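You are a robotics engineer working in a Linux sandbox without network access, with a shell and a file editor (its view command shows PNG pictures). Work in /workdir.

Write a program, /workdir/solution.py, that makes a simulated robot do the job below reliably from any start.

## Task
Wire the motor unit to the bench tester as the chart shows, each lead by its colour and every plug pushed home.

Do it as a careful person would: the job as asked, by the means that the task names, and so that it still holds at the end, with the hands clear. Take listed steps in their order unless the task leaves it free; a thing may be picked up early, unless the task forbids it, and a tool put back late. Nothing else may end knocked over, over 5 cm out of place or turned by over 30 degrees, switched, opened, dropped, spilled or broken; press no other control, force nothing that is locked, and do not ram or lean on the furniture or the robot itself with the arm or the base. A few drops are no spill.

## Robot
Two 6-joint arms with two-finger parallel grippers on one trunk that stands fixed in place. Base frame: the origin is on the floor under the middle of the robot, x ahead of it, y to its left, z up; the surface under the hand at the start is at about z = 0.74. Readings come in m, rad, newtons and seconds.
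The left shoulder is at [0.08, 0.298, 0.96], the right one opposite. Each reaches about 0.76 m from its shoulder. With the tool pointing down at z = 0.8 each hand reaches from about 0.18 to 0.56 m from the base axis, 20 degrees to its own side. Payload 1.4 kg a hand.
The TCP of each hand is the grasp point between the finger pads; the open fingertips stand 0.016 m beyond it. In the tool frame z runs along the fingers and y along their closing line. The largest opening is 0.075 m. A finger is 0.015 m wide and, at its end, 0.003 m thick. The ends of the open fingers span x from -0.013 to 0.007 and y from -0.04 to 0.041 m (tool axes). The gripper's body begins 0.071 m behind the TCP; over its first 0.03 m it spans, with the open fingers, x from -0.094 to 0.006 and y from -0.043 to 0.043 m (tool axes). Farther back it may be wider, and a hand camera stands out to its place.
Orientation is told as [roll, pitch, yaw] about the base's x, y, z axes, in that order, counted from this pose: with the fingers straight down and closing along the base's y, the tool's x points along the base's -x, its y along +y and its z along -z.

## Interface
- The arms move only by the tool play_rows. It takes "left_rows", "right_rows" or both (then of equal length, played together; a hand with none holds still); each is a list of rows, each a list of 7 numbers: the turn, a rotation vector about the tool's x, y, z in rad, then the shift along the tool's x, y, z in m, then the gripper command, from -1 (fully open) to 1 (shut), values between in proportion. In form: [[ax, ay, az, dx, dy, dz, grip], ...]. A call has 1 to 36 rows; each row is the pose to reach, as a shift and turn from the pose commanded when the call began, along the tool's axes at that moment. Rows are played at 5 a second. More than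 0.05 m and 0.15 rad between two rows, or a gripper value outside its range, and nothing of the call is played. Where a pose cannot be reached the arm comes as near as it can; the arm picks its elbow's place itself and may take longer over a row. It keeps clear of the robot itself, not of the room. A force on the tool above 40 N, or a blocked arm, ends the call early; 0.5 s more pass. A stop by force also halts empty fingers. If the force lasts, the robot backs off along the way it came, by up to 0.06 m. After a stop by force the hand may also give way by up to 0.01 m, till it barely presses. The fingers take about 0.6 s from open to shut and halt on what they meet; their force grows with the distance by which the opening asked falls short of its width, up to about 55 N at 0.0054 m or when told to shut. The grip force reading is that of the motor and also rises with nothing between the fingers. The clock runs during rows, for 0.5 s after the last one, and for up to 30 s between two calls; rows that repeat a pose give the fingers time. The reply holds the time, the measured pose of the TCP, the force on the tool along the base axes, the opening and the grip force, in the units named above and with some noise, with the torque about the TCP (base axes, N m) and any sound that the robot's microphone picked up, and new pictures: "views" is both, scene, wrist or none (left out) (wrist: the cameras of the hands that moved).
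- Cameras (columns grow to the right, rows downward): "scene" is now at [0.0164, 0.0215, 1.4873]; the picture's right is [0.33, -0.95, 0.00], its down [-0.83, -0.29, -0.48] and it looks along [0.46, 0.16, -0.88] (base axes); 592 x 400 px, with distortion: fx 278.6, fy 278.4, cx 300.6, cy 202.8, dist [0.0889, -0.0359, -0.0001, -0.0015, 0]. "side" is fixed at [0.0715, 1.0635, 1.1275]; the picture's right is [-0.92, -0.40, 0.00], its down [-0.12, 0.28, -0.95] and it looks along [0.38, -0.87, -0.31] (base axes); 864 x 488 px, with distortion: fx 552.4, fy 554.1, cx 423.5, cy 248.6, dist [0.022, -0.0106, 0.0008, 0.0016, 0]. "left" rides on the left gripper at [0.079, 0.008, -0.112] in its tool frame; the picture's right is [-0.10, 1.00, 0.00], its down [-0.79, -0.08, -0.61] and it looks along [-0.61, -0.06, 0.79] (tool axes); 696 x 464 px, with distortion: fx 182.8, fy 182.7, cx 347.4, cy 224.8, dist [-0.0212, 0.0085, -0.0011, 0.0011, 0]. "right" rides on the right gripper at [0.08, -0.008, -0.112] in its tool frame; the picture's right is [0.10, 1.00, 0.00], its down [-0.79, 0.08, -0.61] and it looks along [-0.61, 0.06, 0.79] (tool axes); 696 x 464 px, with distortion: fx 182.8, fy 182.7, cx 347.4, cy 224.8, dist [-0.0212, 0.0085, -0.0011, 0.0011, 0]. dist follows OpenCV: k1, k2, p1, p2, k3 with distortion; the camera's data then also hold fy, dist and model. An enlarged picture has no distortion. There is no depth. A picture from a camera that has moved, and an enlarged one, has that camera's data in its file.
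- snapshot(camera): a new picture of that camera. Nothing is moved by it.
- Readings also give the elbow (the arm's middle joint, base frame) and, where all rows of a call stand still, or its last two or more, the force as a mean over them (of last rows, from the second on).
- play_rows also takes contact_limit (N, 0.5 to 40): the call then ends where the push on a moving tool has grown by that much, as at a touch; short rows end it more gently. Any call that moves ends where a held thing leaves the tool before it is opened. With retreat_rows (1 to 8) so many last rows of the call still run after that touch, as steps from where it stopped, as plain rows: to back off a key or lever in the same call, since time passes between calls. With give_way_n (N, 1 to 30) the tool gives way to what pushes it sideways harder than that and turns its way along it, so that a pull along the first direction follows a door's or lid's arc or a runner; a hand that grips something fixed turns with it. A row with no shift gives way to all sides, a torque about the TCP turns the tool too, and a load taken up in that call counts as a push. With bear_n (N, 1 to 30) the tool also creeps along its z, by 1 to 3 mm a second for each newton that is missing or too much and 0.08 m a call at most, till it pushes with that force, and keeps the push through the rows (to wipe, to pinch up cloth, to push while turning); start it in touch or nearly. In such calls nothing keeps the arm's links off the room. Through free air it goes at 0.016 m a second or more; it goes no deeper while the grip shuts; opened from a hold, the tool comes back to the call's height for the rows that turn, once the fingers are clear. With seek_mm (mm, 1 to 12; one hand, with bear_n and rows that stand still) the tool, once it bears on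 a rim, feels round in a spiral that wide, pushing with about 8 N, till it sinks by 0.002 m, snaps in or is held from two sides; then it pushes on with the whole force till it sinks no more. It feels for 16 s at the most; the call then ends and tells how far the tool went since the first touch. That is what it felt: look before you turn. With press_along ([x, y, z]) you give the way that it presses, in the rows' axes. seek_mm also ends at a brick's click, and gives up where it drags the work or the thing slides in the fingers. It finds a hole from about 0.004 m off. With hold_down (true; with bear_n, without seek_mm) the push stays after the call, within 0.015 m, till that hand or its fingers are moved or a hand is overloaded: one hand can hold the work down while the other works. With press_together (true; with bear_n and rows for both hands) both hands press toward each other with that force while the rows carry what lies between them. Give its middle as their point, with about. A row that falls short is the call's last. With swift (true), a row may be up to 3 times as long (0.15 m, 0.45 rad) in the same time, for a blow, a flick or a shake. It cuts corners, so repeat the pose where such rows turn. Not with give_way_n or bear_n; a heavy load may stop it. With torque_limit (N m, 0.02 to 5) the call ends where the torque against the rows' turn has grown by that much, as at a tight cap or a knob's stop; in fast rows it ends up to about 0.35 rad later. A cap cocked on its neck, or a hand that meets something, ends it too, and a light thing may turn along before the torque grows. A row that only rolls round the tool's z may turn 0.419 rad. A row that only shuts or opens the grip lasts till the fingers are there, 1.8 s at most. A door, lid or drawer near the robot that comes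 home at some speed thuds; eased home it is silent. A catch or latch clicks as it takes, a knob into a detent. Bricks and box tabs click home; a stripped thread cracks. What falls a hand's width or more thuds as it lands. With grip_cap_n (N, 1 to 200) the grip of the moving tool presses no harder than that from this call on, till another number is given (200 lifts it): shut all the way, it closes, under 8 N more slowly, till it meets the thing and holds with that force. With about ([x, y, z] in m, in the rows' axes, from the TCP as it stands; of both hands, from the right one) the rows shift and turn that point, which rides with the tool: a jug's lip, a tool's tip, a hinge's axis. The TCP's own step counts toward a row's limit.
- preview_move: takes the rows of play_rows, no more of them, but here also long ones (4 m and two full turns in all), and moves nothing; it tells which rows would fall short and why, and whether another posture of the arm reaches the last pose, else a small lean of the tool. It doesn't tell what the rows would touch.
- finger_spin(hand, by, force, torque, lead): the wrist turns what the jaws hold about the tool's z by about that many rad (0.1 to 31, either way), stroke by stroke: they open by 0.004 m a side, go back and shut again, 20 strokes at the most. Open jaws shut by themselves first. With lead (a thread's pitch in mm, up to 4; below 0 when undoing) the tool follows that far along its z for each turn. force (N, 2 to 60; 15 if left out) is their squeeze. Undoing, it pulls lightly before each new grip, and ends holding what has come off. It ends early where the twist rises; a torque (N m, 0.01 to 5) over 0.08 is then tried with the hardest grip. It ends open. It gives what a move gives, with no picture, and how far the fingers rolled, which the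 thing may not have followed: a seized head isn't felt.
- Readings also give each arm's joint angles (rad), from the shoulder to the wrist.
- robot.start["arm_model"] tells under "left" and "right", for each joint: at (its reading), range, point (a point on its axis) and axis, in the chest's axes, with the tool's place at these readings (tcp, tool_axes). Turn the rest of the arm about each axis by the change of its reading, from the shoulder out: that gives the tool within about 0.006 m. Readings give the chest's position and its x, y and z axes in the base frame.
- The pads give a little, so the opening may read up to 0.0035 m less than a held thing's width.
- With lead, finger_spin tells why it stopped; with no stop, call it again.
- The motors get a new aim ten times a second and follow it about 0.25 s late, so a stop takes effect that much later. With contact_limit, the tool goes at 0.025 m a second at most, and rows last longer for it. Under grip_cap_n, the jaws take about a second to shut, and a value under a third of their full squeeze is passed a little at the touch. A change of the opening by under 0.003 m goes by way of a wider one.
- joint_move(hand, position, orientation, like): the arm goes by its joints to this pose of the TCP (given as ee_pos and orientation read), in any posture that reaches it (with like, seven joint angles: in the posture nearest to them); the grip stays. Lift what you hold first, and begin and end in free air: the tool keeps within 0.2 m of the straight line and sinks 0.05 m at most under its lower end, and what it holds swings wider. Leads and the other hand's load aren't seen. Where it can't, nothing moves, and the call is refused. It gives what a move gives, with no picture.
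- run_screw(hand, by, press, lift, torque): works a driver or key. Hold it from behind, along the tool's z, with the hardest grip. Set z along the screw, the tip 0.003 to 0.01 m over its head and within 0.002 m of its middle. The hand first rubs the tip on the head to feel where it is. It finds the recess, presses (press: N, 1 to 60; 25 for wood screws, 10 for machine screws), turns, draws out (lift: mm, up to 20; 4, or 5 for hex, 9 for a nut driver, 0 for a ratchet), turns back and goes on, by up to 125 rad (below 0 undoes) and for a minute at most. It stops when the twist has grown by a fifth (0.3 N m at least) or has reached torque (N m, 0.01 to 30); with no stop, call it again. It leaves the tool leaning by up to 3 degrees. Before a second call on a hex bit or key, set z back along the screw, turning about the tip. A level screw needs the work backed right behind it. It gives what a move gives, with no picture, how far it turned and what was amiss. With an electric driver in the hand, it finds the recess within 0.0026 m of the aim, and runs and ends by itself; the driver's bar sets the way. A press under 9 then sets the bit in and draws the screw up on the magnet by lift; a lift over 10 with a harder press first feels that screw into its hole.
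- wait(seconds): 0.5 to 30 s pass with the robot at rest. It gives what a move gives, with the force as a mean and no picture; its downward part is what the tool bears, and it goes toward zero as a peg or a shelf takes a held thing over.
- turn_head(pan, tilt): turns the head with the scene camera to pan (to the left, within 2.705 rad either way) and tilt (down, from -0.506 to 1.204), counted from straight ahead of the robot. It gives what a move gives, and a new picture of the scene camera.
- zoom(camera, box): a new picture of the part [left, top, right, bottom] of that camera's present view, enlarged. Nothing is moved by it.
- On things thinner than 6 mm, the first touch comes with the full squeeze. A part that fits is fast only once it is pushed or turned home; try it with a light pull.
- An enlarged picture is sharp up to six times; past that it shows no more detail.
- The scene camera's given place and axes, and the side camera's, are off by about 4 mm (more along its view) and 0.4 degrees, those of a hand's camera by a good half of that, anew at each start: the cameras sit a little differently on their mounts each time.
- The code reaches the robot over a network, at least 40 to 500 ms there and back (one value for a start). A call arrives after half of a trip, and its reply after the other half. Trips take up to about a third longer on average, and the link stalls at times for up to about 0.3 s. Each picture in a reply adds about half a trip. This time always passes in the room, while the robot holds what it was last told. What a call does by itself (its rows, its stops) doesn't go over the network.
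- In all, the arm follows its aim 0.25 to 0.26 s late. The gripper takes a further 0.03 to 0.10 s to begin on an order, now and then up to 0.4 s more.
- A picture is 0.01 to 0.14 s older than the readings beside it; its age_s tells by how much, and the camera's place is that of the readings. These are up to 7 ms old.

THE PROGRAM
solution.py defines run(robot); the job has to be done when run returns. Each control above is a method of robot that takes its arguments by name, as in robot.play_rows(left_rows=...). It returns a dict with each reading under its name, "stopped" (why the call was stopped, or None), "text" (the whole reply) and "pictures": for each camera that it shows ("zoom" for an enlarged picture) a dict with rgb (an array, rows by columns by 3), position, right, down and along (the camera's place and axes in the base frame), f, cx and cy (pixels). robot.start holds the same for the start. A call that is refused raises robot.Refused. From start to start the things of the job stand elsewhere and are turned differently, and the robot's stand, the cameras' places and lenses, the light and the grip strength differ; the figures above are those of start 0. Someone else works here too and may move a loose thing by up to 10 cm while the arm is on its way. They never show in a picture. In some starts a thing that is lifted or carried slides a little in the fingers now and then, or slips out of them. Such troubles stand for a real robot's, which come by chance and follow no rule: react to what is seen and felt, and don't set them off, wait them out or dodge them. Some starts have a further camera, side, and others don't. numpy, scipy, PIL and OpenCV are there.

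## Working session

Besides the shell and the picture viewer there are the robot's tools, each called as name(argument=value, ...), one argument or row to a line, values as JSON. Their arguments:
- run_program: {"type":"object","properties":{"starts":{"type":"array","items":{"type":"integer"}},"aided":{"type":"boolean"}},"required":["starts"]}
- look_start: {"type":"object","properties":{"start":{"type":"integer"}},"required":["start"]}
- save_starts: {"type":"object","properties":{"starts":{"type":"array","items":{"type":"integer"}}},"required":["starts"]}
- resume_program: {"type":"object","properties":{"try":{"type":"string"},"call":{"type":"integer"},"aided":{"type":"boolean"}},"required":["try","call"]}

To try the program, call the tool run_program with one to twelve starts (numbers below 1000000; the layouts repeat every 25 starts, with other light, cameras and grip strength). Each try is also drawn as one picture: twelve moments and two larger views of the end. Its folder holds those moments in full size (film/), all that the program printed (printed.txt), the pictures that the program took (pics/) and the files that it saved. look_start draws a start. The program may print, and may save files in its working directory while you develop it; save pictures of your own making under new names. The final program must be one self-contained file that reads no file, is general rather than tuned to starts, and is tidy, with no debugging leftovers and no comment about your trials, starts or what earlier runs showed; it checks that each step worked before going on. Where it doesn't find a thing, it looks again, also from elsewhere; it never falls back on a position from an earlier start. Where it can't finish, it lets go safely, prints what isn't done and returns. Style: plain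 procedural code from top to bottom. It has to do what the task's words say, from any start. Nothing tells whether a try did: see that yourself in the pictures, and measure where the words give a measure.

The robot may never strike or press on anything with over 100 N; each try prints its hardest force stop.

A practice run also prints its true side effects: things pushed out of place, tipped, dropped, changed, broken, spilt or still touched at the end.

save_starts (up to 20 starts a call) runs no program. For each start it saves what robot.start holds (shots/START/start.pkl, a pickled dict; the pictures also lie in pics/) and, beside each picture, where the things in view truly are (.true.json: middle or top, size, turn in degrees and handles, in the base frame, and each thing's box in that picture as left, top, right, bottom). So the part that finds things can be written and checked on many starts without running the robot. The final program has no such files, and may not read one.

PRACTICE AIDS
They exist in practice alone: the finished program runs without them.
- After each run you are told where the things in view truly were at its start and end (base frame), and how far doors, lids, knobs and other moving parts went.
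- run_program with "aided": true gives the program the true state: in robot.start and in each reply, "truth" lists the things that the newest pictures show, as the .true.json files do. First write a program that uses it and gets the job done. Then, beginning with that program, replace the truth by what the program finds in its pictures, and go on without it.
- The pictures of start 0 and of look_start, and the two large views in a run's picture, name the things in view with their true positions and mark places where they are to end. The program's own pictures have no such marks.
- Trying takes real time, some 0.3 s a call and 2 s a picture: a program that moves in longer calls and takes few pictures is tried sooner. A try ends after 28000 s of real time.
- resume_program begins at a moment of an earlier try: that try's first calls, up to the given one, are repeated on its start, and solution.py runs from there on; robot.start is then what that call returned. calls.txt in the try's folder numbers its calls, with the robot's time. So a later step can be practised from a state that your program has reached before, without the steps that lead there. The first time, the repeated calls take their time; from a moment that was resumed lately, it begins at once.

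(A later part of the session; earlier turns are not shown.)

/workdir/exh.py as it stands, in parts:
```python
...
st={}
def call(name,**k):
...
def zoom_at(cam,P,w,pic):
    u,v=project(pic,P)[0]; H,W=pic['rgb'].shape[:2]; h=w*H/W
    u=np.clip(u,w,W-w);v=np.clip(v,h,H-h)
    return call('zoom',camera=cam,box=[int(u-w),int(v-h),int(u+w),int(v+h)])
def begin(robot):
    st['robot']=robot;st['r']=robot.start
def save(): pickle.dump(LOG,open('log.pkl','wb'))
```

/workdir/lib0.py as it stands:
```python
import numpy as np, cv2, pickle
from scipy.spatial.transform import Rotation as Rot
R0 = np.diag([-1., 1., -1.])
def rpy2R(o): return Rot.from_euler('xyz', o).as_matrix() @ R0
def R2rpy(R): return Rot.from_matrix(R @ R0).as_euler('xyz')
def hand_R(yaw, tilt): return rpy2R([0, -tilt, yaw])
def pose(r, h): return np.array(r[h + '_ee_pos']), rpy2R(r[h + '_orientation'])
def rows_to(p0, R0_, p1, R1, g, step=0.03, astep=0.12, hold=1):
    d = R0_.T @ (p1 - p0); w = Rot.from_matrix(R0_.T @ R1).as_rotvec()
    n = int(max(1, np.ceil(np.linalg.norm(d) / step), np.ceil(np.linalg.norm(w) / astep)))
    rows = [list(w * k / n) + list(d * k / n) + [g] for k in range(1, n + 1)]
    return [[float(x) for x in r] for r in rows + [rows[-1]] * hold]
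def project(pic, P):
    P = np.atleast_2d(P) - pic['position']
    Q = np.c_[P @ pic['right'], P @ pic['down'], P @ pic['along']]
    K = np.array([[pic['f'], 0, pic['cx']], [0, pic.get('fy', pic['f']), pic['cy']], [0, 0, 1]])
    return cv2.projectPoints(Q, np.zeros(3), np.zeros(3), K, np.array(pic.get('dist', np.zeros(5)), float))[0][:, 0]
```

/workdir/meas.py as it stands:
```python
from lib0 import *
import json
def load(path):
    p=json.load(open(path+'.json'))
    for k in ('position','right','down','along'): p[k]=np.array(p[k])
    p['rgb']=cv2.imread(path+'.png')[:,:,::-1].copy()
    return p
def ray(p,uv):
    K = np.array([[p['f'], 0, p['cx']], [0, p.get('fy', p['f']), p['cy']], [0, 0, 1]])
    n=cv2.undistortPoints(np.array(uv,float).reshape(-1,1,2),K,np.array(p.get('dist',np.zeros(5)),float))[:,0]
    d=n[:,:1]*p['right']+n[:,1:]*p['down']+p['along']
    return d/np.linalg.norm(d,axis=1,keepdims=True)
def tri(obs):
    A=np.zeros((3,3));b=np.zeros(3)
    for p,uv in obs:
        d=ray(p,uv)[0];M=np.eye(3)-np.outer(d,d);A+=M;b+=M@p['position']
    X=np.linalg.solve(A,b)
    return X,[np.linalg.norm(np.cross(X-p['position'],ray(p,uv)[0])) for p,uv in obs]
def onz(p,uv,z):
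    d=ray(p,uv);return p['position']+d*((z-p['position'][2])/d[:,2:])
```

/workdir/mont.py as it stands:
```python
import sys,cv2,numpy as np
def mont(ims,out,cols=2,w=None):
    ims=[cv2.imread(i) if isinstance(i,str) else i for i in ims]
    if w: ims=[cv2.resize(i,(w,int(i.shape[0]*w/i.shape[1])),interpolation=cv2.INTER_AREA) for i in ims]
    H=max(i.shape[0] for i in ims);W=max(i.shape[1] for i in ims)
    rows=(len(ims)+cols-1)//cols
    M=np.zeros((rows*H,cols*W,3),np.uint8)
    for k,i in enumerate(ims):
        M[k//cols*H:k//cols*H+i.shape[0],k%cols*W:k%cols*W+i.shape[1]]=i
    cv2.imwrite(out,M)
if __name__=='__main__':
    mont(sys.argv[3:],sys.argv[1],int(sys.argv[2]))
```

View /workdir/tmp/a.png

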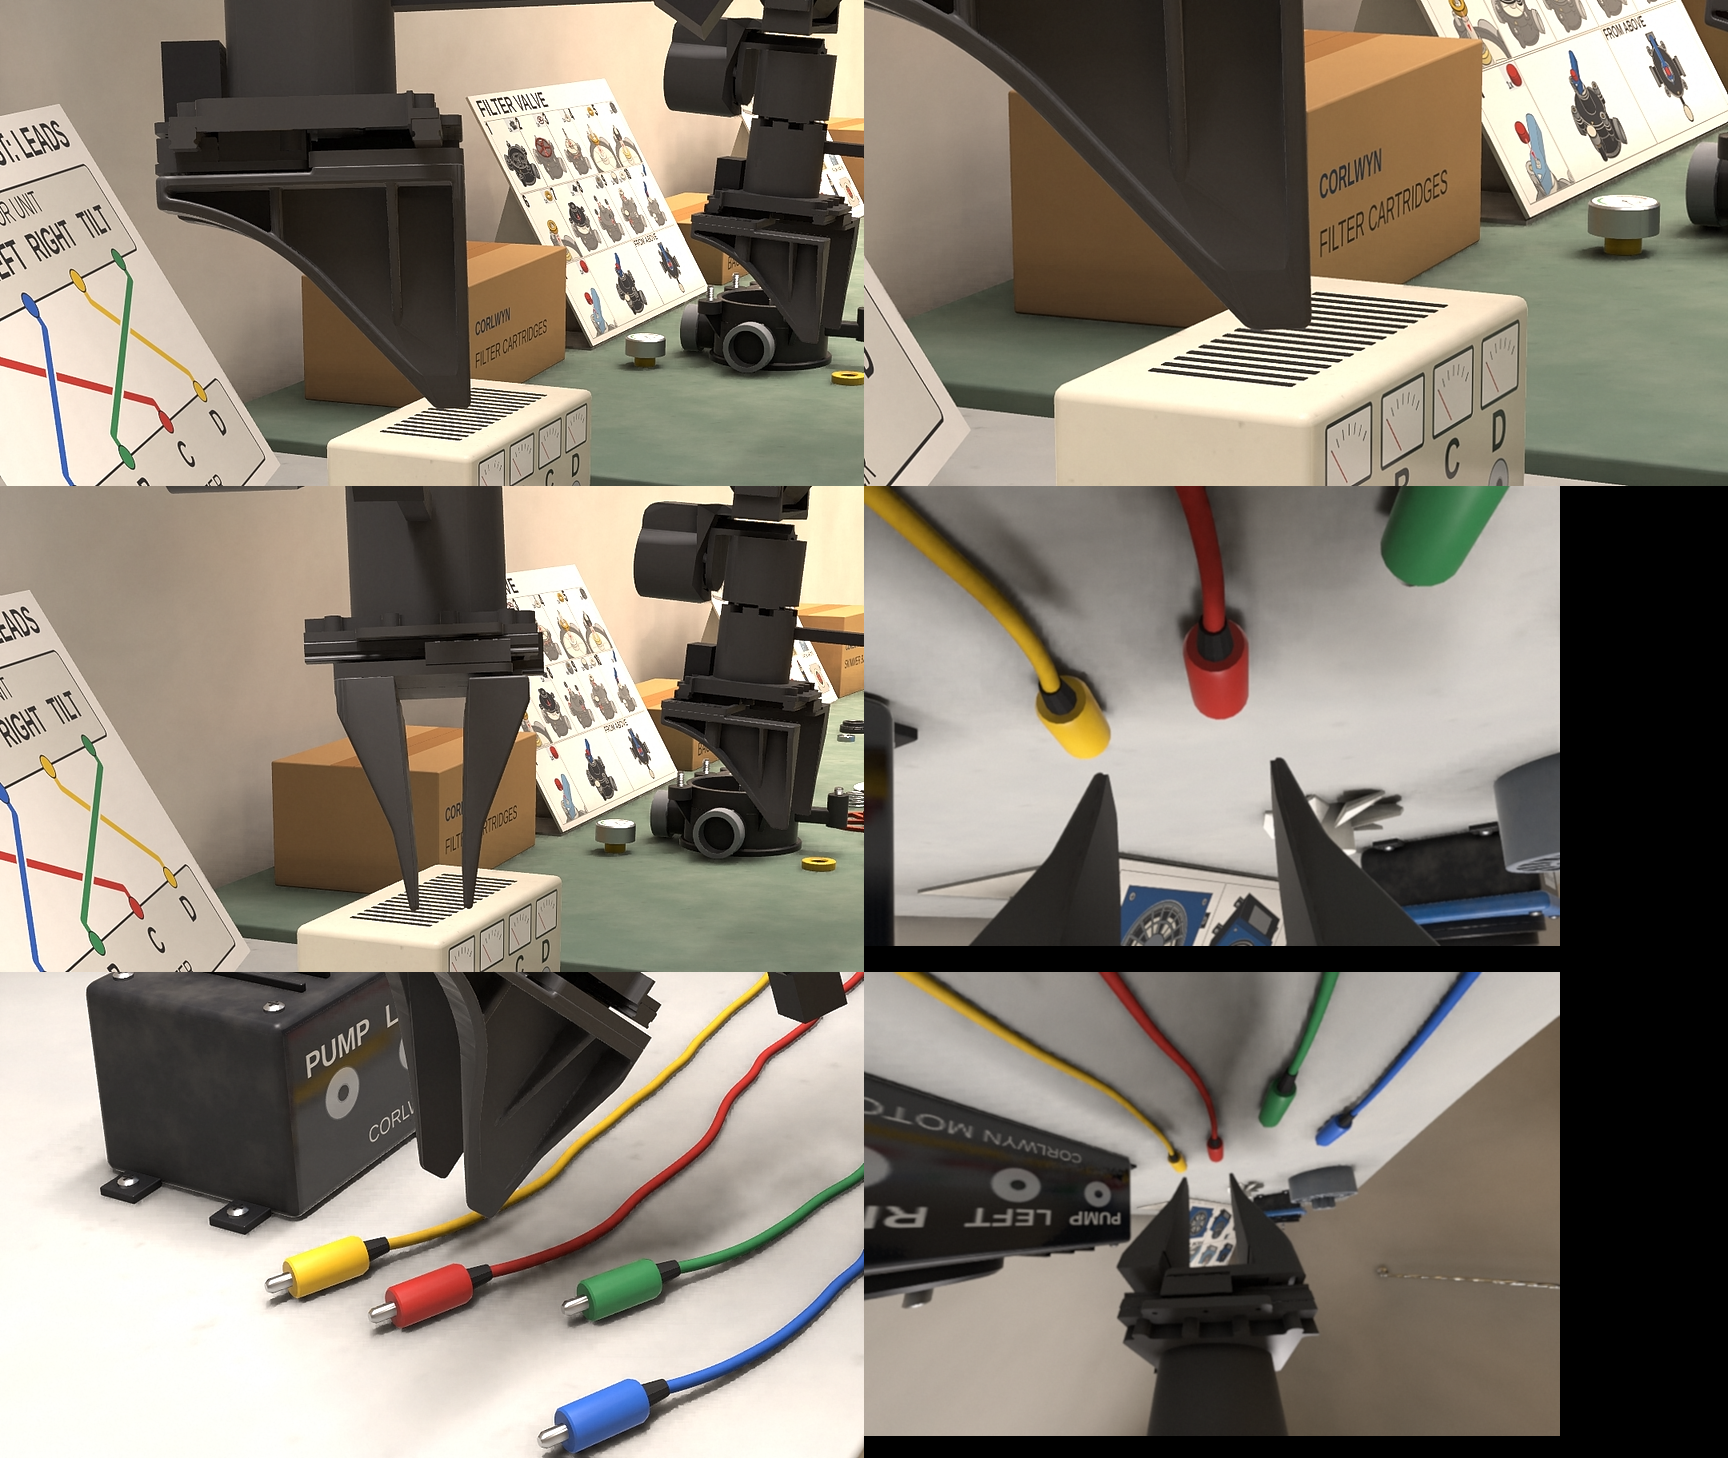

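```bash
cd /workdir; cat > vis0.py <<'EOF'
from scipy.optimize import least_squares
from scipy.ndimage import map_coordinates
UP=np.array([0.,0.,1.])
PLUG_R=0.0075
BARREL=[(0.014,0.0069),(0.0134,0.0075),(-0.0125,0.0075),(-0.014,0.0063)]
HUES={'red':0,'yellow':44,'green':135,'blue':220}
def unit(v): return v/np.linalg.norm(v,axis=-1,keepdims=True)
def proj(pic,P):
    P=np.asarray(P)-pic['position']
    z=np.maximum(P@pic['along'],1e-3); x=P@pic['right']/z; y=P@pic['down']/z
    if 'dist' in pic:
        k1,k2,p1,p2=pic['dist'][:4]; r2=np.minimum(x*x+y*y,6); k=1+k1*r2+k2*r2*r2
        x,y=x*k+2*p1*x*y+p2*(r2+2*x*x),y*k+p1*(r2+2*y*y)+2*p2*x*y
    return np.stack([pic['f']*x+pic['cx'],pic.get('fy',pic['f'])*y+pic['cy']],-1)
def rays(p,uv):
    K = np.array([[p['f'], 0, p['cx']], [0, p.get('fy', p['f']), p['cy']], [0, 0, 1]])
    n=cv2.undistortPoints(np.array(uv,float).reshape(-1,1,2),K,np.array(p.get('dist',np.zeros(5)),float))[:,0]
    return unit(n[:,:1]*p['right']+n[:,1:]*p['down']+p['along'])
def sample(img,uv):
    uv=np.asarray(uv,np.float32)
    out=cv2.remap(img,uv[...,0].reshape(uv.shape[0],-1),uv[...,1].reshape(uv.shape[0],-1),cv2.INTER_LINEAR,borderMode=cv2.BORDER_REPLICATE)
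    return out.reshape(uv.shape[:-1]+img.shape[2:])
def colour_mask(rgb,colour):
    hsv=cv2.cvtColor(cv2.GaussianBlur(rgb.astype(np.float32),(0,0),0.8),cv2.COLOR_RGB2HSV)
    dh=np.abs((hsv[...,0]-HUES[colour]+180)%360-180)
    tol={'red':16,'yellow':13,'green':35,'blue':25}[colour]
    smin={'red':.5,'yellow':.6,'green':.38,'blue':.42}[colour]
    return (dh<tol)&(hsv[...,1]>smin)&(hsv[...,2]*hsv[...,1]>14)
def direction(yaw,pitch): return np.array([np.cos(yaw)*np.cos(pitch),np.sin(yaw)*np.cos(pitch),np.sin(pitch)])
ANG=np.linspace(0,2*np.pi,48,endpoint=False)
def outline(pic,c,d,prof=None):
    a=unit(np.cross(UP,d)); b=np.cross(d,a)
    ring=np.cos(ANG)[:,None]*a+np.sin(ANG)[:,None]*b
    uv=proj(pic,np.concatenate([c+s*d+r*ring for s,r in (prof or BARREL)]))
    return uv[cv2.convexHull(uv.astype(np.float32),returnPoints=False)[:,0]]
def sides(poly):
    e=np.roll(poly,-1,0)-poly; L=np.linalg.norm(e,axis=1)+1e-9
    return e,L,np.c_[e[:,1],-e[:,0]]/L[:,None]
def outside(poly,pts):
    _,L,n=sides(poly); ok=L>0.05
    return (pts@n[ok].T-np.sum(n[ok]*poly[ok],1)).max(1)
def barrel_edges(img,mask,poly,reach,count=120):
    e,L,n=sides(poly); cum=np.r_[0,np.cumsum(L)]
    s=(np.arange(count)+.5)/count*cum[-1]; k=np.searchsorted(cum,s)-1
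    p=poly[k]+e[k]*((s-cum[k])/L[k])[:,None]; n=n[k]
    t=np.arange(-reach-3,reach+3.01,0.5)
    pts=p[:,None]+t[None,:,None]*n[:,None]
    col=sample(img,pts); m=sample(mask,pts)
    grad=np.linalg.norm(col[:,7:-5]-col[:,5:-7],axis=2)
    score=grad*m[:,1:-11]*(1-m[:,11:-1])
    j=np.clip(score.argmax(1),1,score.shape[1]-2); i=np.arange(count)
    a,b,c=grad[i,j-1],grad[i,j],grad[i,j+1]
    off=np.clip((a-c)/(2*np.minimum(a-2*b+c,-1e-6)),-1,1)
    good=score[i,j]>3
    return (p+(t[j+6]+0.5*off)[:,None]*n)[good]
def fit_barrel(pic,colour,x0,sigma,prof=None):
    img=cv2.GaussianBlur(pic['rgb'].astype(np.float32),(0,0),0.7)
    mask=colour_mask(pic['rgb'],colour).astype(np.float32)
    x0=np.array(x0,float); x=x0.copy()
    rpx=pic['f']*PLUG_R/((x[:3]-pic['position'])@pic['along'])
    for frac in (0.7,0.4,0.2,0.08):
        reach=max(2,round(frac*rpx))
        pts=barrel_edges(img,mask,outline(pic,x[:3],direction(*x[3:]),prof),reach)
        if len(pts)<20: return x,0,pts
        sc=max(0.4,reach/6)
        def res(x):
            r=outside(outline(pic,x[:3],direction(*x[3:]),prof),pts)/sc
            return np.r_[np.sign(r)*np.sqrt(np.log1p(r*r))*0.5,(x-x0)/sigma]
        x=least_squares(res,x,x_scale=[1e-3,1e-3,1e-3,.02,.02],diff_step=None,jac=lambda x:np.array([(res(x+h)-res(x-h))/(2*h.sum()) for h in np.diag([2e-5]*3+[5e-4]*2)]).T,max_nfev=15).x
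    r=outside(outline(pic,x[:3],direction(*x[3:]),prof),pts)
    return x,np.sum(np.abs(r)<max(0.8,0.03*rpx))/120,pts
def draw(pic,x,pts,k=3,prof=None):
    poly=outline(pic,x[:3],direction(*x[3:]),prof)
    im=cv2.resize(pic['rgb'][:,:,::-1],None,fx=k,fy=k,interpolation=cv2.INTER_CUBIC)
    cv2.polylines(im,[np.round(((poly+.5)*k-.5)*16).astype(np.int32)],True,(255,0,255),1,cv2.LINE_AA,4)
    for p in pts: cv2.circle(im,tuple(np.round((p+.5)*k-.5).astype(int)),1,(255,255,0),-1)
    lo=np.maximum(poly.min(0)*k-40,0).astype(int);hi=(poly.max(0)*k+40).astype(int)
    return im[lo[1]:hi[1],lo[0]:hi[0]]
EOF
cat > t3.py <<'EOF'
from meas import *
exec(open('vis0.py').read())
from mont import mont
import time
np.set_printoptions(precision=4,suppress=True)
ims=[]
for path,col,uv,yaw,sz in (('runs/003_start0/pics/014_zoom','red',(408,250),62,.02),('runs/003_start0/pics/014_zoom','yellow',(220,198),62,.02),('runs/004_start0/pics/010_zoom','red',(353,180),62,.02),('runs/004_start0/pics/010_zoom','yellow',(209,231),62,.02),('runs/004_start0/pics/011_zoom','red',(428,322),62,.02),('runs/003_start0/pics/006_zoom','green',(342,335),-62,.002)):
    p=load(path)
    c=onz(p,uv,0.7475)[0]
    t=time.time()
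    x,q,pts=fit_barrel(p,col,np.r_[c,np.radians(yaw),0],np.array([.02,.02,sz,.3,.1]))
    print(col,x[:3],np.degrees(x[3:]),q,time.time()-t)
    ims.append(draw(p,x,pts))
mont(ims,'tmp/a.png',3)
EOF
python3 t3.py
```

```text
red [0.4349 0.5955 0.7467] [62.6868  0.9036] 0.9 0.15532183647155762
yellow [0.4806 0.5955 0.7469] [62.3609  0.6494] 0.85 0.18254756927490234
red [0.4344 0.601  0.7563] [61.6771  2.5628] 0.775 0.10934090614318848
yellow [0.4799 0.5997 0.7585] [60.6706  1.5948] 0.7833333333333333 0.1263570785522461
red [0.4348 0.5956 0.7469] [62.3067  0.6445] 0.875 0.1286296844482422
green [ 0.3377 -0.192   0.7466] [-64.2605  -1.0136] 0.825 0.09317159652709961
```

View /workdir/tmp/a.png

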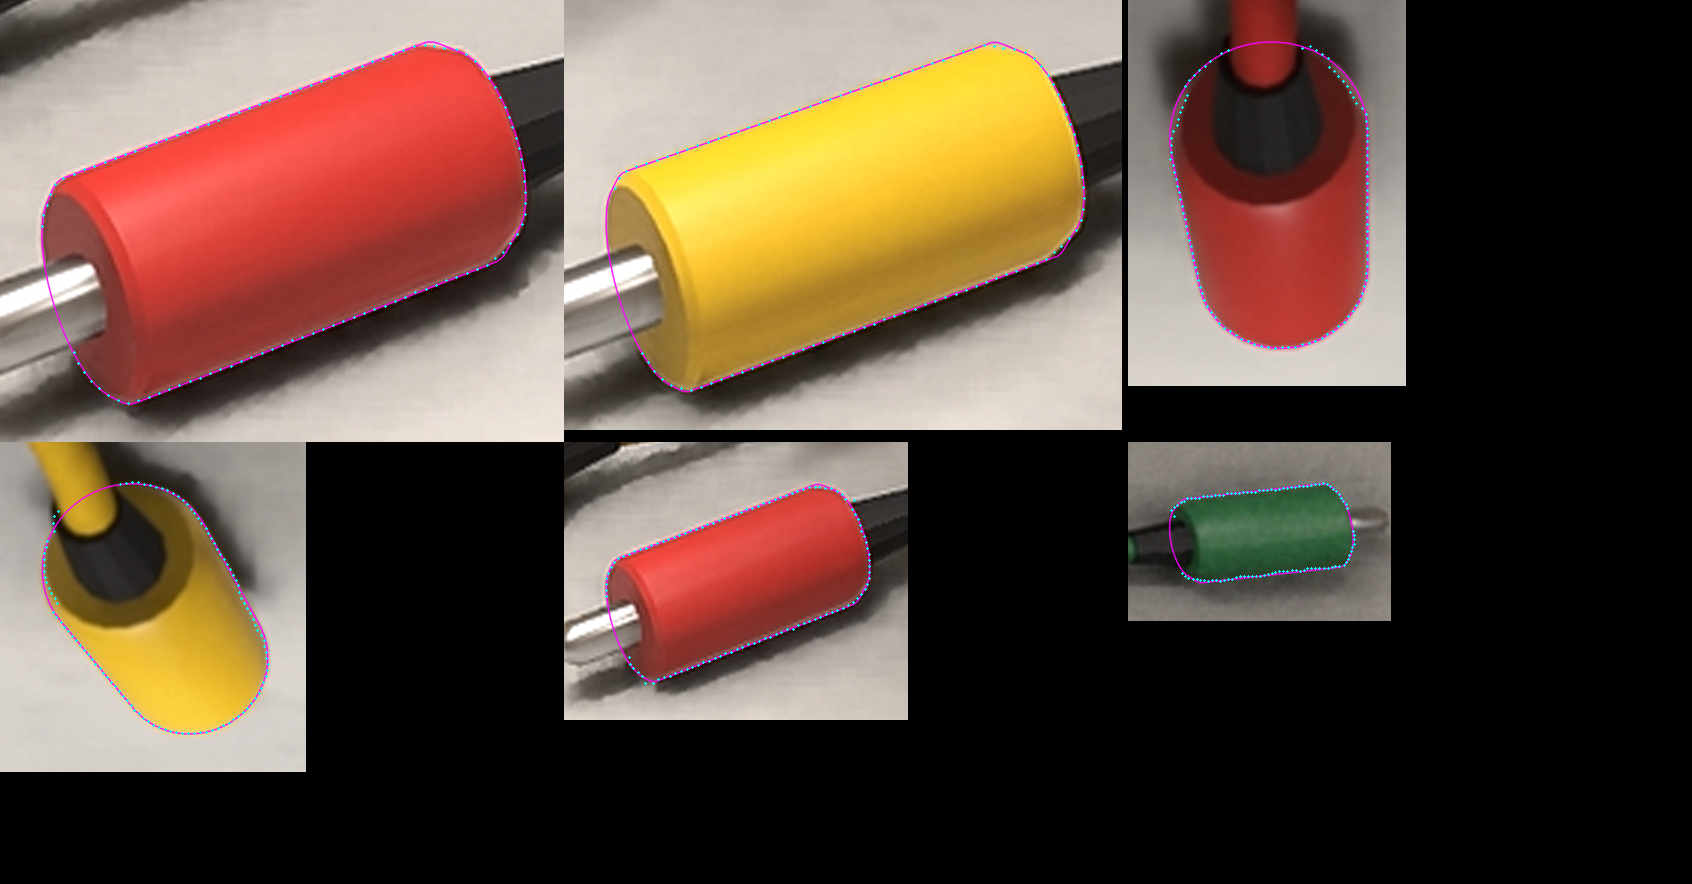

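```bash
cd /workdir; cat > ex3.py <<'EOF'
def run(robot):
    begin(robot)
    rows={}
    for h,s in(('left',1),('right',-1)):
        p0,Rr=pose(st['r'],h)
        rows[h+'_rows']=rows_to(p0,Rr,np.array([0.12,s*0.62,1.05]),hand_R(s*1.3,0.3),-1,step=0.045,astep=0.14)
    n=max(map(len,rows.values()))
    for k in rows: rows[k]+= [rows[k][-1]]*(n-len(rows[k]))
    call('play_rows',**rows)
    r=call('turn_head',pan=0.15,tilt=0.95); pic=r['pictures']['scene']
    for y in (0.45,0.1,-0.22):
        zoom_at('scene',[0.45,y,0.75],90,pic)
    zoom_at('scene',[0.77,0.05,0.89],100,pic)
    save()
EOF
cat lib0.py exh.py ex3.py > solution.py
```

```text
(no output)
```

run_program(
  starts=[1,4,5,6,9,14,17,21],
  aided=true,
)

```text
start 1: the program ran to its end; ended at 6 s after 6 calls; force stops 0; side effects: none; picture: runs/005_start1/film.png
truly, at the start (base frame, m): red lead middle [0.404, 0.12, 0.743]; red plug middle [0.433, 0.493, 0.747], turned -28.0 degrees; red plug middle [0.433, -0.253, 0.747], turned -152.0 degrees; blue lead middle [0.336, 0.192, 0.743]; blue plug middle [0.416, 0.558, 0.747], turned -34.0 degrees; blue plug middle [0.307, -0.181, 0.747], turned -160.0 degrees; yellow lead middle [0.445, 0.054, 0.743]; yellow plug middle [0.45, 0.428, 0.747], turned -24.0 degrees; yellow plug middle [0.498, -0.317, 0.747], turned -148.0 degrees; green lead middle [0.291, 0.054, 0.743]; green plug middle [0.334, 0.411, 0.747], turned -42.0 degrees; green plug middle [0.316, -0.315, 0.747], turned -155.0 degrees
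truly, at the end (base frame, m): red lead middle [0.404, 0.12, 0.743]; red plug middle [0.433, 0.493, 0.747], turned -28.0 degrees; red plug middle [0.433, -0.253, 0.747], turned -152.0 degrees; blue lead middle [0.336, 0.192, 0.743]; blue plug middle [0.416, 0.558, 0.747], turned -34.0 degrees; blue plug middle [0.307, -0.181, 0.747], turned -160.0 degrees; yellow lead middle [0.445, 0.054, 0.743]; yellow plug middle [0.45, 0.428, 0.747], turned -24.0 degrees; yellow plug middle [0.498, -0.317, 0.747], turned -148.0 degrees; green lead middle [0.291, 0.054, 0.743]; green plug middle [0.334, 0.411, 0.747], turned -42.0 degrees; green plug middle [0.316, -0.315, 0.747], turned -155.0 degrees; outlet guard middle [0.355, 0.72, 0.77], turned -90.0 degrees
1 play_rows {} stop None | [0.1205, 0.6178, 1.0497] [0.002, -0.298, 1.299] [-0.9, -2.7, -2.0] [0.02, 0.06, -0.01] 0.075 0.0
2 turn_head {'pan': 0.15, 'tilt': 0.95} stop None | [0.1205, 0.6179, 1.0498] [0.0, -0.298, 1.299] [0.7, -2.9, -1.2] [0.05, 0.04, -0.02] 0.075 0.0
3 zoom {'camera': 'scene', 'box': [113, 152, 293, 273]} 3.32 times; it has an f, cx and cy of its own
4 zoom {'camera': 'scene', 'box': [203, 163, 383, 285]} 3.29 times; it has an f, cx and cy of its own
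5 zoom {'camera': 'scene', 'box': [292, 175, 472, 297]} 3.30 times; it has an f, cx and cy of its own
6 zoom {'camera': 'scene', 'box': [218, 72, 418, 207]} 3.01 times; it has an f, cx and cy of its own

start 4: the program ran to its end; ended at 6 s after 6 calls; force stops 0; side effects: none; picture: runs/005_start4/film.png
truly, at the start (base frame, m): red lead middle [0.349, 0.103, 0.743]; red plug middle [0.345, 0.478, 0.747], turned -22.0 degrees; red plug middle [0.411, -0.266, 0.747], turned -147.0 degrees; blue lead middle [0.241, 0.143, 0.743]; blue plug middle [0.273, 0.516, 0.747], turned -28.0 degrees; blue plug middle [0.267, -0.231, 0.747], turned -152.0 degrees; yellow lead middle [0.387, 0.199, 0.743]; yellow plug middle [0.433, 0.571, 0.747], turned -31.0 degrees; yellow plug middle [0.399, -0.175, 0.747], turned -155.0 degrees; green lead middle [0.309, 0.213, 0.743]; green plug middle [0.368, 0.583, 0.747], turned -32.0 degrees; green plug middle [0.309, -0.161, 0.747], turned -156.0 degrees
truly, at the end (base frame, m): red lead middle [0.349, 0.103, 0.743]; red plug middle [0.345, 0.478, 0.747], turned -22.0 degrees; red plug middle [0.411, -0.266, 0.747], turned -147.0 degrees; blue lead middle [0.241, 0.143, 0.743]; blue plug middle [0.273, 0.516, 0.747], turned -28.0 degrees; blue plug middle [0.267, -0.231, 0.747], turned -152.0 degrees; yellow lead middle [0.387, 0.199, 0.743]; yellow plug middle [0.433, 0.571, 0.747], turned -31.0 degrees; yellow plug middle [0.399, -0.175, 0.747], turned -155.0 degrees; green lead middle [0.309, 0.213, 0.743]; green plug middle [0.368, 0.583, 0.747], turned -32.0 degrees; green plug middle [0.309, -0.161, 0.747], turned -156.0 degrees; outlet guard middle [0.305, 0.77, 0.77], turned -90.0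 degrees; new impeller middle [0.43, 0.74, 0.752], turned -80.0 degrees
1 play_rows {} stop None | [0.1193, 0.6194, 1.0512] [0.005, -0.3, 1.293] [-1.1, -3.3, -3.2] [0.01, 0.08, -0.02] 0.075 0.1
2 turn_head {'pan': 0.15, 'tilt': 0.95} stop None | [0.1193, 0.6195, 1.0512] [0.005, -0.3, 1.293] [-0.1, -3.7, -2.4] [-0.02, 0.01, 0.0] 0.075 0.0
3 zoom {'camera': 'scene', 'box': [94, 154, 274, 275]} 3.31 times; it has an f, cx and cy of its own
4 zoom {'camera': 'scene', 'box': [202, 168, 382, 289]} 3.31 times; it has an f, cx and cy of its own
5 zoom {'camera': 'scene', 'box': [307, 182, 487, 303]} 3.32 times; it has an f, cx and cy of its own
6 zoom {'camera': 'scene', 'box': [222, 60, 422, 195]} 2.99 times; it has an f, cx and cy of its own

start 5: the program ran to its end; ended at 5 s after 6 calls; force stops 0; side effects: none; picture: runs/005_start5/film.png
truly, at the start (base frame, m): red lead middle [0.454, 0.02, 0.743]; red plug middle [0.483, 0.393, 0.747], turned -28.0 degrees; red plug middle [0.483, -0.353, 0.747], turned -152.0 degrees; blue lead middle [0.352, -0.04, 0.743]; blue plug middle [0.36, 0.334, 0.747], turned -25.0 degrees; blue plug middle [0.402, -0.411, 0.747], turned -149.0 degrees; yellow lead middle [0.5, 0.02, 0.743]; yellow plug middle [0.529, 0.393, 0.747], turned -28.0 degrees; yellow plug middle [0.529, -0.353, 0.747], turned -152.0 degrees; green lead middle [0.394, 0.044, 0.743]; green plug middle [0.422, 0.417, 0.747], turned -28.0 degrees; green plug middle [0.424, -0.329, 0.747], turned -152.0 degrees; outlet guard middle [0.405, 0.62, 0.77], turned -90.0 degrees; new impeller middle [0.53, 0.59, 0.752], turned -80.0 degrees
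truly, at the end (base frame, m): red lead middle [0.454, 0.02, 0.743]; red plug middle [0.483, 0.393, 0.747], turned -28.0 degrees; red plug middle [0.483, -0.353, 0.747], turned -152.0 degrees; blue lead middle [0.352, -0.04, 0.743]; blue plug middle [0.36, 0.334, 0.747], turned -25.0 degrees; blue plug middle [0.402, -0.411, 0.747], turned -149.0 degrees; yellow lead middle [0.5, 0.02, 0.743]; yellow plug middle [0.529, 0.393, 0.747], turned -28.0 degrees; yellow plug middle [0.529, -0.353, 0.747], turned -152.0 degrees; green lead middle [0.394, 0.044, 0.743]; green plug middle [0.422, 0.417, 0.747], turned -28.0 degrees; green plug middle [0.424, -0.329, 0.747], turned -152.0 degrees; outlet guard middle [0.405, 0.62, 0.77], turned -90.0 degrees
1 play_rows {} stop None | [0.1191, 0.6185, 1.0497] [0.005, -0.297, 1.294] [-1.4, -3.9, -3.1] [-0.04, -0.02, -0.02] 0.0751 0.2
2 turn_head {'pan': 0.15, 'tilt': 0.95} stop None | [0.1191, 0.6186, 1.0497] [0.005, -0.297, 1.294] [-0.3, -3.6, -2.6] [-0.02, 0.03, -0.01] 0.0751 0.1
3 zoom {'camera': 'scene', 'box': [111, 152, 291, 274]} 3.29 times; it has an f, cx and cy of its own
4 zoom {'camera': 'scene', 'box': [204, 164, 384, 286]} 3.29 times; it has an f, cx and cy of its own
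5 zoom {'camera': 'scene', 'box': [293, 176, 473, 298]} 3.30 times; it has an f, cx and cy of its own
6 zoom {'camera': 'scene', 'box': [219, 71, 419, 206]} 3.01 times; it has an f, cx and cy of its own

start 6: the program ran to its end; ended at 5 s after 6 calls; force stops 0; side effects: none; picture: runs/005_start6/film.png
truly, at the start (base frame, m): red lead middle [0.328, 0.109, 0.743]; red plug middle [0.353, 0.483, 0.747], turned -27.0 degrees; red plug middle [0.359, -0.264, 0.747], turned -152.0 degrees; blue lead middle [0.231, 0.197, 0.743]; blue plug middle [0.25, 0.571, 0.747], turned -26.0 degrees; blue plug middle [0.271, -0.176, 0.747], turned -150.0 degrees; yellow lead middle [0.399, 0.187, 0.743]; yellow plug middle [0.431, 0.56, 0.747], turned -28.0 degrees; yellow plug middle [0.426, -0.186, 0.747], turned -152.0 degrees; green lead middle [0.31, 0.169, 0.743]; green plug middle [0.337, 0.543, 0.747], turned -27.0 degrees; green plug middle [0.359, -0.197, 0.747], turned -140.0 degrees
truly, at the end (base frame, m): red lead middle [0.328, 0.109, 0.743]; red plug middle [0.353, 0.483, 0.747], turned -27.0 degrees; red plug middle [0.359, -0.264, 0.747], turned -152.0 degrees; blue lead middle [0.231, 0.197, 0.743]; blue plug middle [0.25, 0.571, 0.747], turned -26.0 degrees; blue plug middle [0.271, -0.176, 0.747], turned -150.0 degrees; yellow lead middle [0.399, 0.187, 0.743]; yellow plug middle [0.431, 0.56, 0.747], turned -28.0 degrees; yellow plug middle [0.426, -0.186, 0.747], turned -152.0 degrees; green lead middle [0.31, 0.169, 0.743]; green plug middle [0.337, 0.543, 0.747], turned -27.0 degrees; green plug middle [0.359, -0.197, 0.747], turned -140.0 degrees; outlet guard middle [0.305, 0.77, 0.77], turned -90.0 degrees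; new impeller middle [0.43, 0.74, 0.752], turned -80.0 degrees
1 play_rows {} stop None | [0.1196, 0.6208, 1.0507] [0.005, -0.3, 1.295] [-0.8, -5.1, -2.9] [0.02, 0.07, 0.0] 0.075 0.0
2 turn_head {'pan': 0.15, 'tilt': 0.95} stop None | [0.1196, 0.6209, 1.0508] [0.005, -0.3, 1.295] [-0.7, -3.5, -3.2] [0.03, 0.02, -0.02] 0.075 0.1
3 zoom {'camera': 'scene', 'box': [109, 153, 289, 274]} 3.32 times; it has an f, cx and cy of its own
4 zoom {'camera': 'scene', 'box': [203, 165, 383, 286]} 3.32 times; it has an f, cx and cy of its own
5 zoom {'camera': 'scene', 'box': [295, 177, 475, 299]} 3.30 times; it has an f, cx and cy of its own
6 zoom {'camera': 'scene', 'box': [219, 70, 419, 206]} 3.00 times; it has an f, cx and cy of its own

start 9: the program ran to its end; ended at 5 s after 6 calls; force stops 0; side effects: none; picture: runs/005_start9/film.png
truly, at the start (base frame, m): red lead middle [0.404, 0.17, 0.743]; red plug middle [0.433, 0.543, 0.747], turned -28.0 degrees; red plug middle [0.433, -0.203, 0.747], turned -152.0 degrees; blue lead middle [0.293, 0.192, 0.743]; blue plug middle [0.329, 0.565, 0.747], turned -29.0 degrees; blue plug middle [0.315, -0.182, 0.747], turned -153.0 degrees; yellow lead middle [0.45, 0.17, 0.743]; yellow plug middle [0.479, 0.543, 0.747], turned -28.0 degrees; yellow plug middle [0.479, -0.203, 0.747], turned -152.0 degrees; green lead middle [0.358, 0.17, 0.743]; green plug middle [0.387, 0.543, 0.747], turned -28.0 degrees; green plug middle [0.387, -0.203, 0.747], turned -152.0 degrees
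truly, at the end (base frame, m): red lead middle [0.404, 0.17, 0.743]; red plug middle [0.433, 0.543, 0.747], turned -28.0 degrees; red plug middle [0.433, -0.203, 0.747], turned -152.0 degrees; blue lead middle [0.293, 0.192, 0.743]; blue plug middle [0.329, 0.565, 0.747], turned -29.0 degrees; blue plug middle [0.315, -0.182, 0.747], turned -153.0 degrees; yellow lead middle [0.45, 0.17, 0.743]; yellow plug middle [0.479, 0.543, 0.747], turned -28.0 degrees; yellow plug middle [0.479, -0.203, 0.747], turned -152.0 degrees; green lead middle [0.358, 0.17, 0.743]; green plug middle [0.387, 0.543, 0.747], turned -28.0 degrees; green plug middle [0.387, -0.203, 0.747], turned -152.0 degrees; outlet guard middle [0.355, 0.77, 0.77], turned -90.0 degrees
1 play_rows {} stop None | [0.1178, 0.6209, 1.0495] [0.005, -0.298, 1.297] [-0.9, 2.9, 2.9] [-0.02, 0.0, -0.03] 0.0749 0.0
2 turn_head {'pan': 0.15, 'tilt': 0.95} stop None | [0.118, 0.6209, 1.0495] [0.005, -0.298, 1.297] [-0.2, 1.4, 1.4] [0.02, 0.03, 0.01] 0.0749 0.0
3 zoom {'camera': 'scene', 'box': [82, 156, 262, 277]} 3.31 times; it has an f, cx and cy of its own
4 zoom {'camera': 'scene', 'box': [201, 171, 381, 293]} 3.28 times; it has an f, cx and cy of its own
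5 zoom {'camera': 'scene', 'box': [318, 187, 498, 308]} 3.32 times; it has an f, cx and cy of its own
6 zoom {'camera': 'scene', 'box': [224, 53, 424, 188]} 2.99 times; it has an f, cx and cy of its own

start 14: the program ran to its end; ended at 5 s after 6 calls; force stops 0; side effects: none; picture: runs/005_start14/film.png
truly, at the start (base frame, m): red lead middle [0.354, 0.22, 0.743]; red plug middle [0.383, 0.593, 0.747], turned -28.0 degrees; red plug middle [0.383, -0.153, 0.747], turned -152.0 degrees; blue lead middle [0.224, 0.238, 0.743]; blue plug middle [0.249, 0.612, 0.747], turned -27.0 degrees; blue plug middle [0.257, -0.135, 0.747], turned -151.0 degrees; yellow lead middle [0.4, 0.22, 0.743]; yellow plug middle [0.429, 0.593, 0.747], turned -28.0 degrees; yellow plug middle [0.429, -0.153, 0.747], turned -152.0 degrees; green lead middle [0.296, 0.231, 0.743]; green plug middle [0.331, 0.604, 0.747], turned -29.0 degrees; green plug middle [0.32, -0.143, 0.747], turned -153.0 degrees
truly, at the end (base frame, m): red lead middle [0.354, 0.22, 0.743]; red plug middle [0.383, 0.593, 0.747], turned -28.0 degrees; red plug middle [0.383, -0.153, 0.747], turned -152.0 degrees; blue lead middle [0.224, 0.238, 0.743]; blue plug middle [0.249, 0.612, 0.747], turned -27.0 degrees; blue plug middle [0.257, -0.135, 0.747], turned -151.0 degrees; yellow lead middle [0.4, 0.22, 0.743]; yellow plug middle [0.429, 0.593, 0.747], turned -28.0 degrees; yellow plug middle [0.429, -0.153, 0.747], turned -152.0 degrees; green lead middle [0.296, 0.231, 0.743]; green plug middle [0.331, 0.604, 0.747], turned -29.0 degrees; green plug middle [0.32, -0.143, 0.747], turned -153.0 degrees; outlet guard middle [0.305, 0.82, 0.77], turned -90.0 degrees
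1 play_rows {} stop None | [0.1186, 0.6173, 1.051] [0.002, -0.298, 1.301] [0.2, -2.5, -3.2] [-0.02, 0.1, -0.05] 0.0749 0.1
2 turn_head {'pan': 0.15, 'tilt': 0.95} stop None | [0.1186, 0.6173, 1.0511] [0.002, -0.298, 1.301] [-1.1, -2.8, -2.2] [-0.03, 0.04, -0.03] 0.0749 0.0
3 zoom {'camera': 'scene', 'box': [98, 153, 278, 275]} 3.29 times; it has an f, cx and cy of its own
4 zoom {'camera': 'scene', 'box': [202, 166, 382, 288]} 3.29 times; it has an f, cx and cy of its own
5 zoom {'camera': 'scene', 'box': [303, 180, 483, 301]} 3.32 times; it has an f, cx and cy of its own
6 zoom {'camera': 'scene', 'box': [221, 63, 421, 198]} 3.00 times; it has an f, cx and cy of its own

start 17: the program ran to its end; ended at 6 s after 6 calls; force stops 0; side effects: none; picture: runs/005_start17/film.png
truly, at the start (base frame, m): red lead middle [0.465, 0.018, 0.743]; red plug middle [0.543, 0.351, 0.748], turned -68.0 degrees; red plug middle [0.48, -0.359, 0.747], turned -166.0 degrees; blue lead middle [0.346, 0.009, 0.743]; blue plug middle [0.365, 0.383, 0.747], turned -26.0 degrees; blue plug middle [0.386, -0.364, 0.747], turned -150.0 degrees; yellow lead middle [0.506, 0.002, 0.743]; yellow plug middle [0.53, 0.376, 0.747], turned -27.0 degrees; yellow plug middle [0.54, -0.371, 0.747], turned -151.0 degrees; green lead middle [0.43, 0.1, 0.743]; green plug middle [0.524, 0.461, 0.747], turned -25.0 degrees; green plug middle [0.415, -0.271, 0.747], turned -164.0 degrees; outlet guard middle [0.405, 0.62, 0.77], turned -90.0 degrees; new impeller middle [0.53, 0.59, 0.752], turned -80.0 degrees
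truly, at the end (base frame, m): red lead middle [0.465, 0.018, 0.743]; red plug middle [0.543, 0.351, 0.748], turned -68.0 degrees; red plug middle [0.48, -0.359, 0.747], turned -166.0 degrees; blue lead middle [0.346, 0.009, 0.743]; blue plug middle [0.365, 0.383, 0.747], turned -26.0 degrees; blue plug middle [0.386, -0.364, 0.747], turned -150.0 degrees; yellow lead middle [0.506, 0.002, 0.743]; yellow plug middle [0.53, 0.376, 0.747], turned -27.0 degrees; yellow plug middle [0.54, -0.371, 0.747], turned -151.0 degrees; green lead middle [0.43, 0.1, 0.743]; green plug middle [0.524, 0.461, 0.747], turned -25.0 degrees; green plug middle [0.415, -0.271, 0.747], turned -164.0 degrees; outlet guard middle [0.405, 0.62, 0.77], turned -90.0 degrees
1 play_rows {} stop None | [0.1184, 0.6193, 1.0512] [0.003, -0.302, 1.297] [-0.5, -1.5, -2.0] [0.03, 0.04, -0.02] 0.075 0.0
2 turn_head {'pan': 0.15, 'tilt': 0.95} stop None | [0.1185, 0.6194, 1.051] [0.003, -0.302, 1.297] [0.1, -1.6, -0.1] [-0.01, 0.02, 0.0] 0.075 0.0
3 zoom {'camera': 'scene', 'box': [103, 153, 283, 274]} 3.31 times; it has an f, cx and cy of its own
4 zoom {'camera': 'scene', 'box': [203, 165, 383, 287]} 3.29 times; it has an f, cx and cy of its own
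5 zoom {'camera': 'scene', 'box': [299, 178, 479, 300]} 3.30 times; it has an f, cx and cy of its own
6 zoom {'camera': 'scene', 'box': [220, 66, 420, 201]} 3.00 times; it has an f, cx and cy of its own

start 21: the program ran to its end; ended at 6 s after 6 calls; force stops 0; side effects: none; picture: runs/005_start21/film.png
truly, at the start (base frame, m): red lead middle [0.391, 0.287, 0.743]; red plug middle [0.479, 0.648, 0.747], turned -36.0 degrees; red plug middle [0.353, -0.081, 0.747], turned -161.0 degrees; blue lead middle [0.246, 0.169, 0.743]; blue plug middle [0.273, 0.543, 0.747], turned -28.0 degrees; blue plug middle [0.277, -0.204, 0.747], turned -152.0 degrees; yellow lead middle [0.402, 0.152, 0.743]; yellow plug middle [0.397, 0.525, 0.747], turned -23.0 degrees; yellow plug middle [0.457, -0.216, 0.747], turned -147.0 degrees; green lead middle [0.317, 0.205, 0.743]; green plug middle [0.33, 0.579, 0.747], turned -26.0 degrees; green plug middle [0.363, -0.166, 0.747], turned -150.0 degrees
truly, at the end (base frame, m): red lead middle [0.391, 0.287, 0.743]; red plug middle [0.479, 0.648, 0.747], turned -36.0 degrees; red plug middle [0.353, -0.081, 0.747], turned -161.0 degrees; blue lead middle [0.246, 0.169, 0.743]; blue plug middle [0.273, 0.543, 0.747], turned -28.0 degrees; blue plug middle [0.277, -0.204, 0.747], turned -152.0 degrees; yellow lead middle [0.402, 0.152, 0.743]; yellow plug middle [0.397, 0.525, 0.747], turned -23.0 degrees; yellow plug middle [0.457, -0.216, 0.747], turned -147.0 degrees; green lead middle [0.317, 0.205, 0.743]; green plug middle [0.33, 0.579, 0.747], turned -26.0 degrees; green plug middle [0.363, -0.166, 0.747], turned -150.0 degrees; outlet guard middle [0.305, 0.82, 0.77], turned -90.0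 degrees
1 play_rows {} stop None | [0.1175, 0.6212, 1.0498] [0.004, -0.298, 1.293] [0.5, 1.7, 2.1] [-0.05, 0.05, -0.02] 0.0749 0.1
2 turn_head {'pan': 0.15, 'tilt': 0.95} stop None | [0.1175, 0.6212, 1.0497] [0.004, -0.298, 1.293] [0.1, 1.6, 0.3] [0.0, 0.07, -0.02] 0.0749 0.1
3 zoom {'camera': 'scene', 'box': [85, 154, 265, 276]} 3.29 times; it has an f, cx and cy of its own
4 zoom {'camera': 'scene', 'box': [202, 169, 382, 291]} 3.29 times; it has an f, cx and cy of its own
5 zoom {'camera': 'scene', 'box': [315, 185, 495, 306]} 3.32 times; it has an f, cx and cy of its own
6 zoom {'camera': 'scene', 'box': [223, 54, 423, 189]} 2.99 times; it has an f, cx and cy of its own
```

```bash
cd /workdir; P=runs/005_start; python3 mont.py tmp/a.png 3 ${P}17/pics/*_zoom.png $(ls ${P}17/pics/*_scene.png|tail -1) $(ls ${P}14/pics/*_scene.png|tail -1) $(ls ${P}14/pics/*_zoom.png|head -3) $(ls ${P}6/pics/*_zoom.png|head -3)
```

```text
(no output)
```

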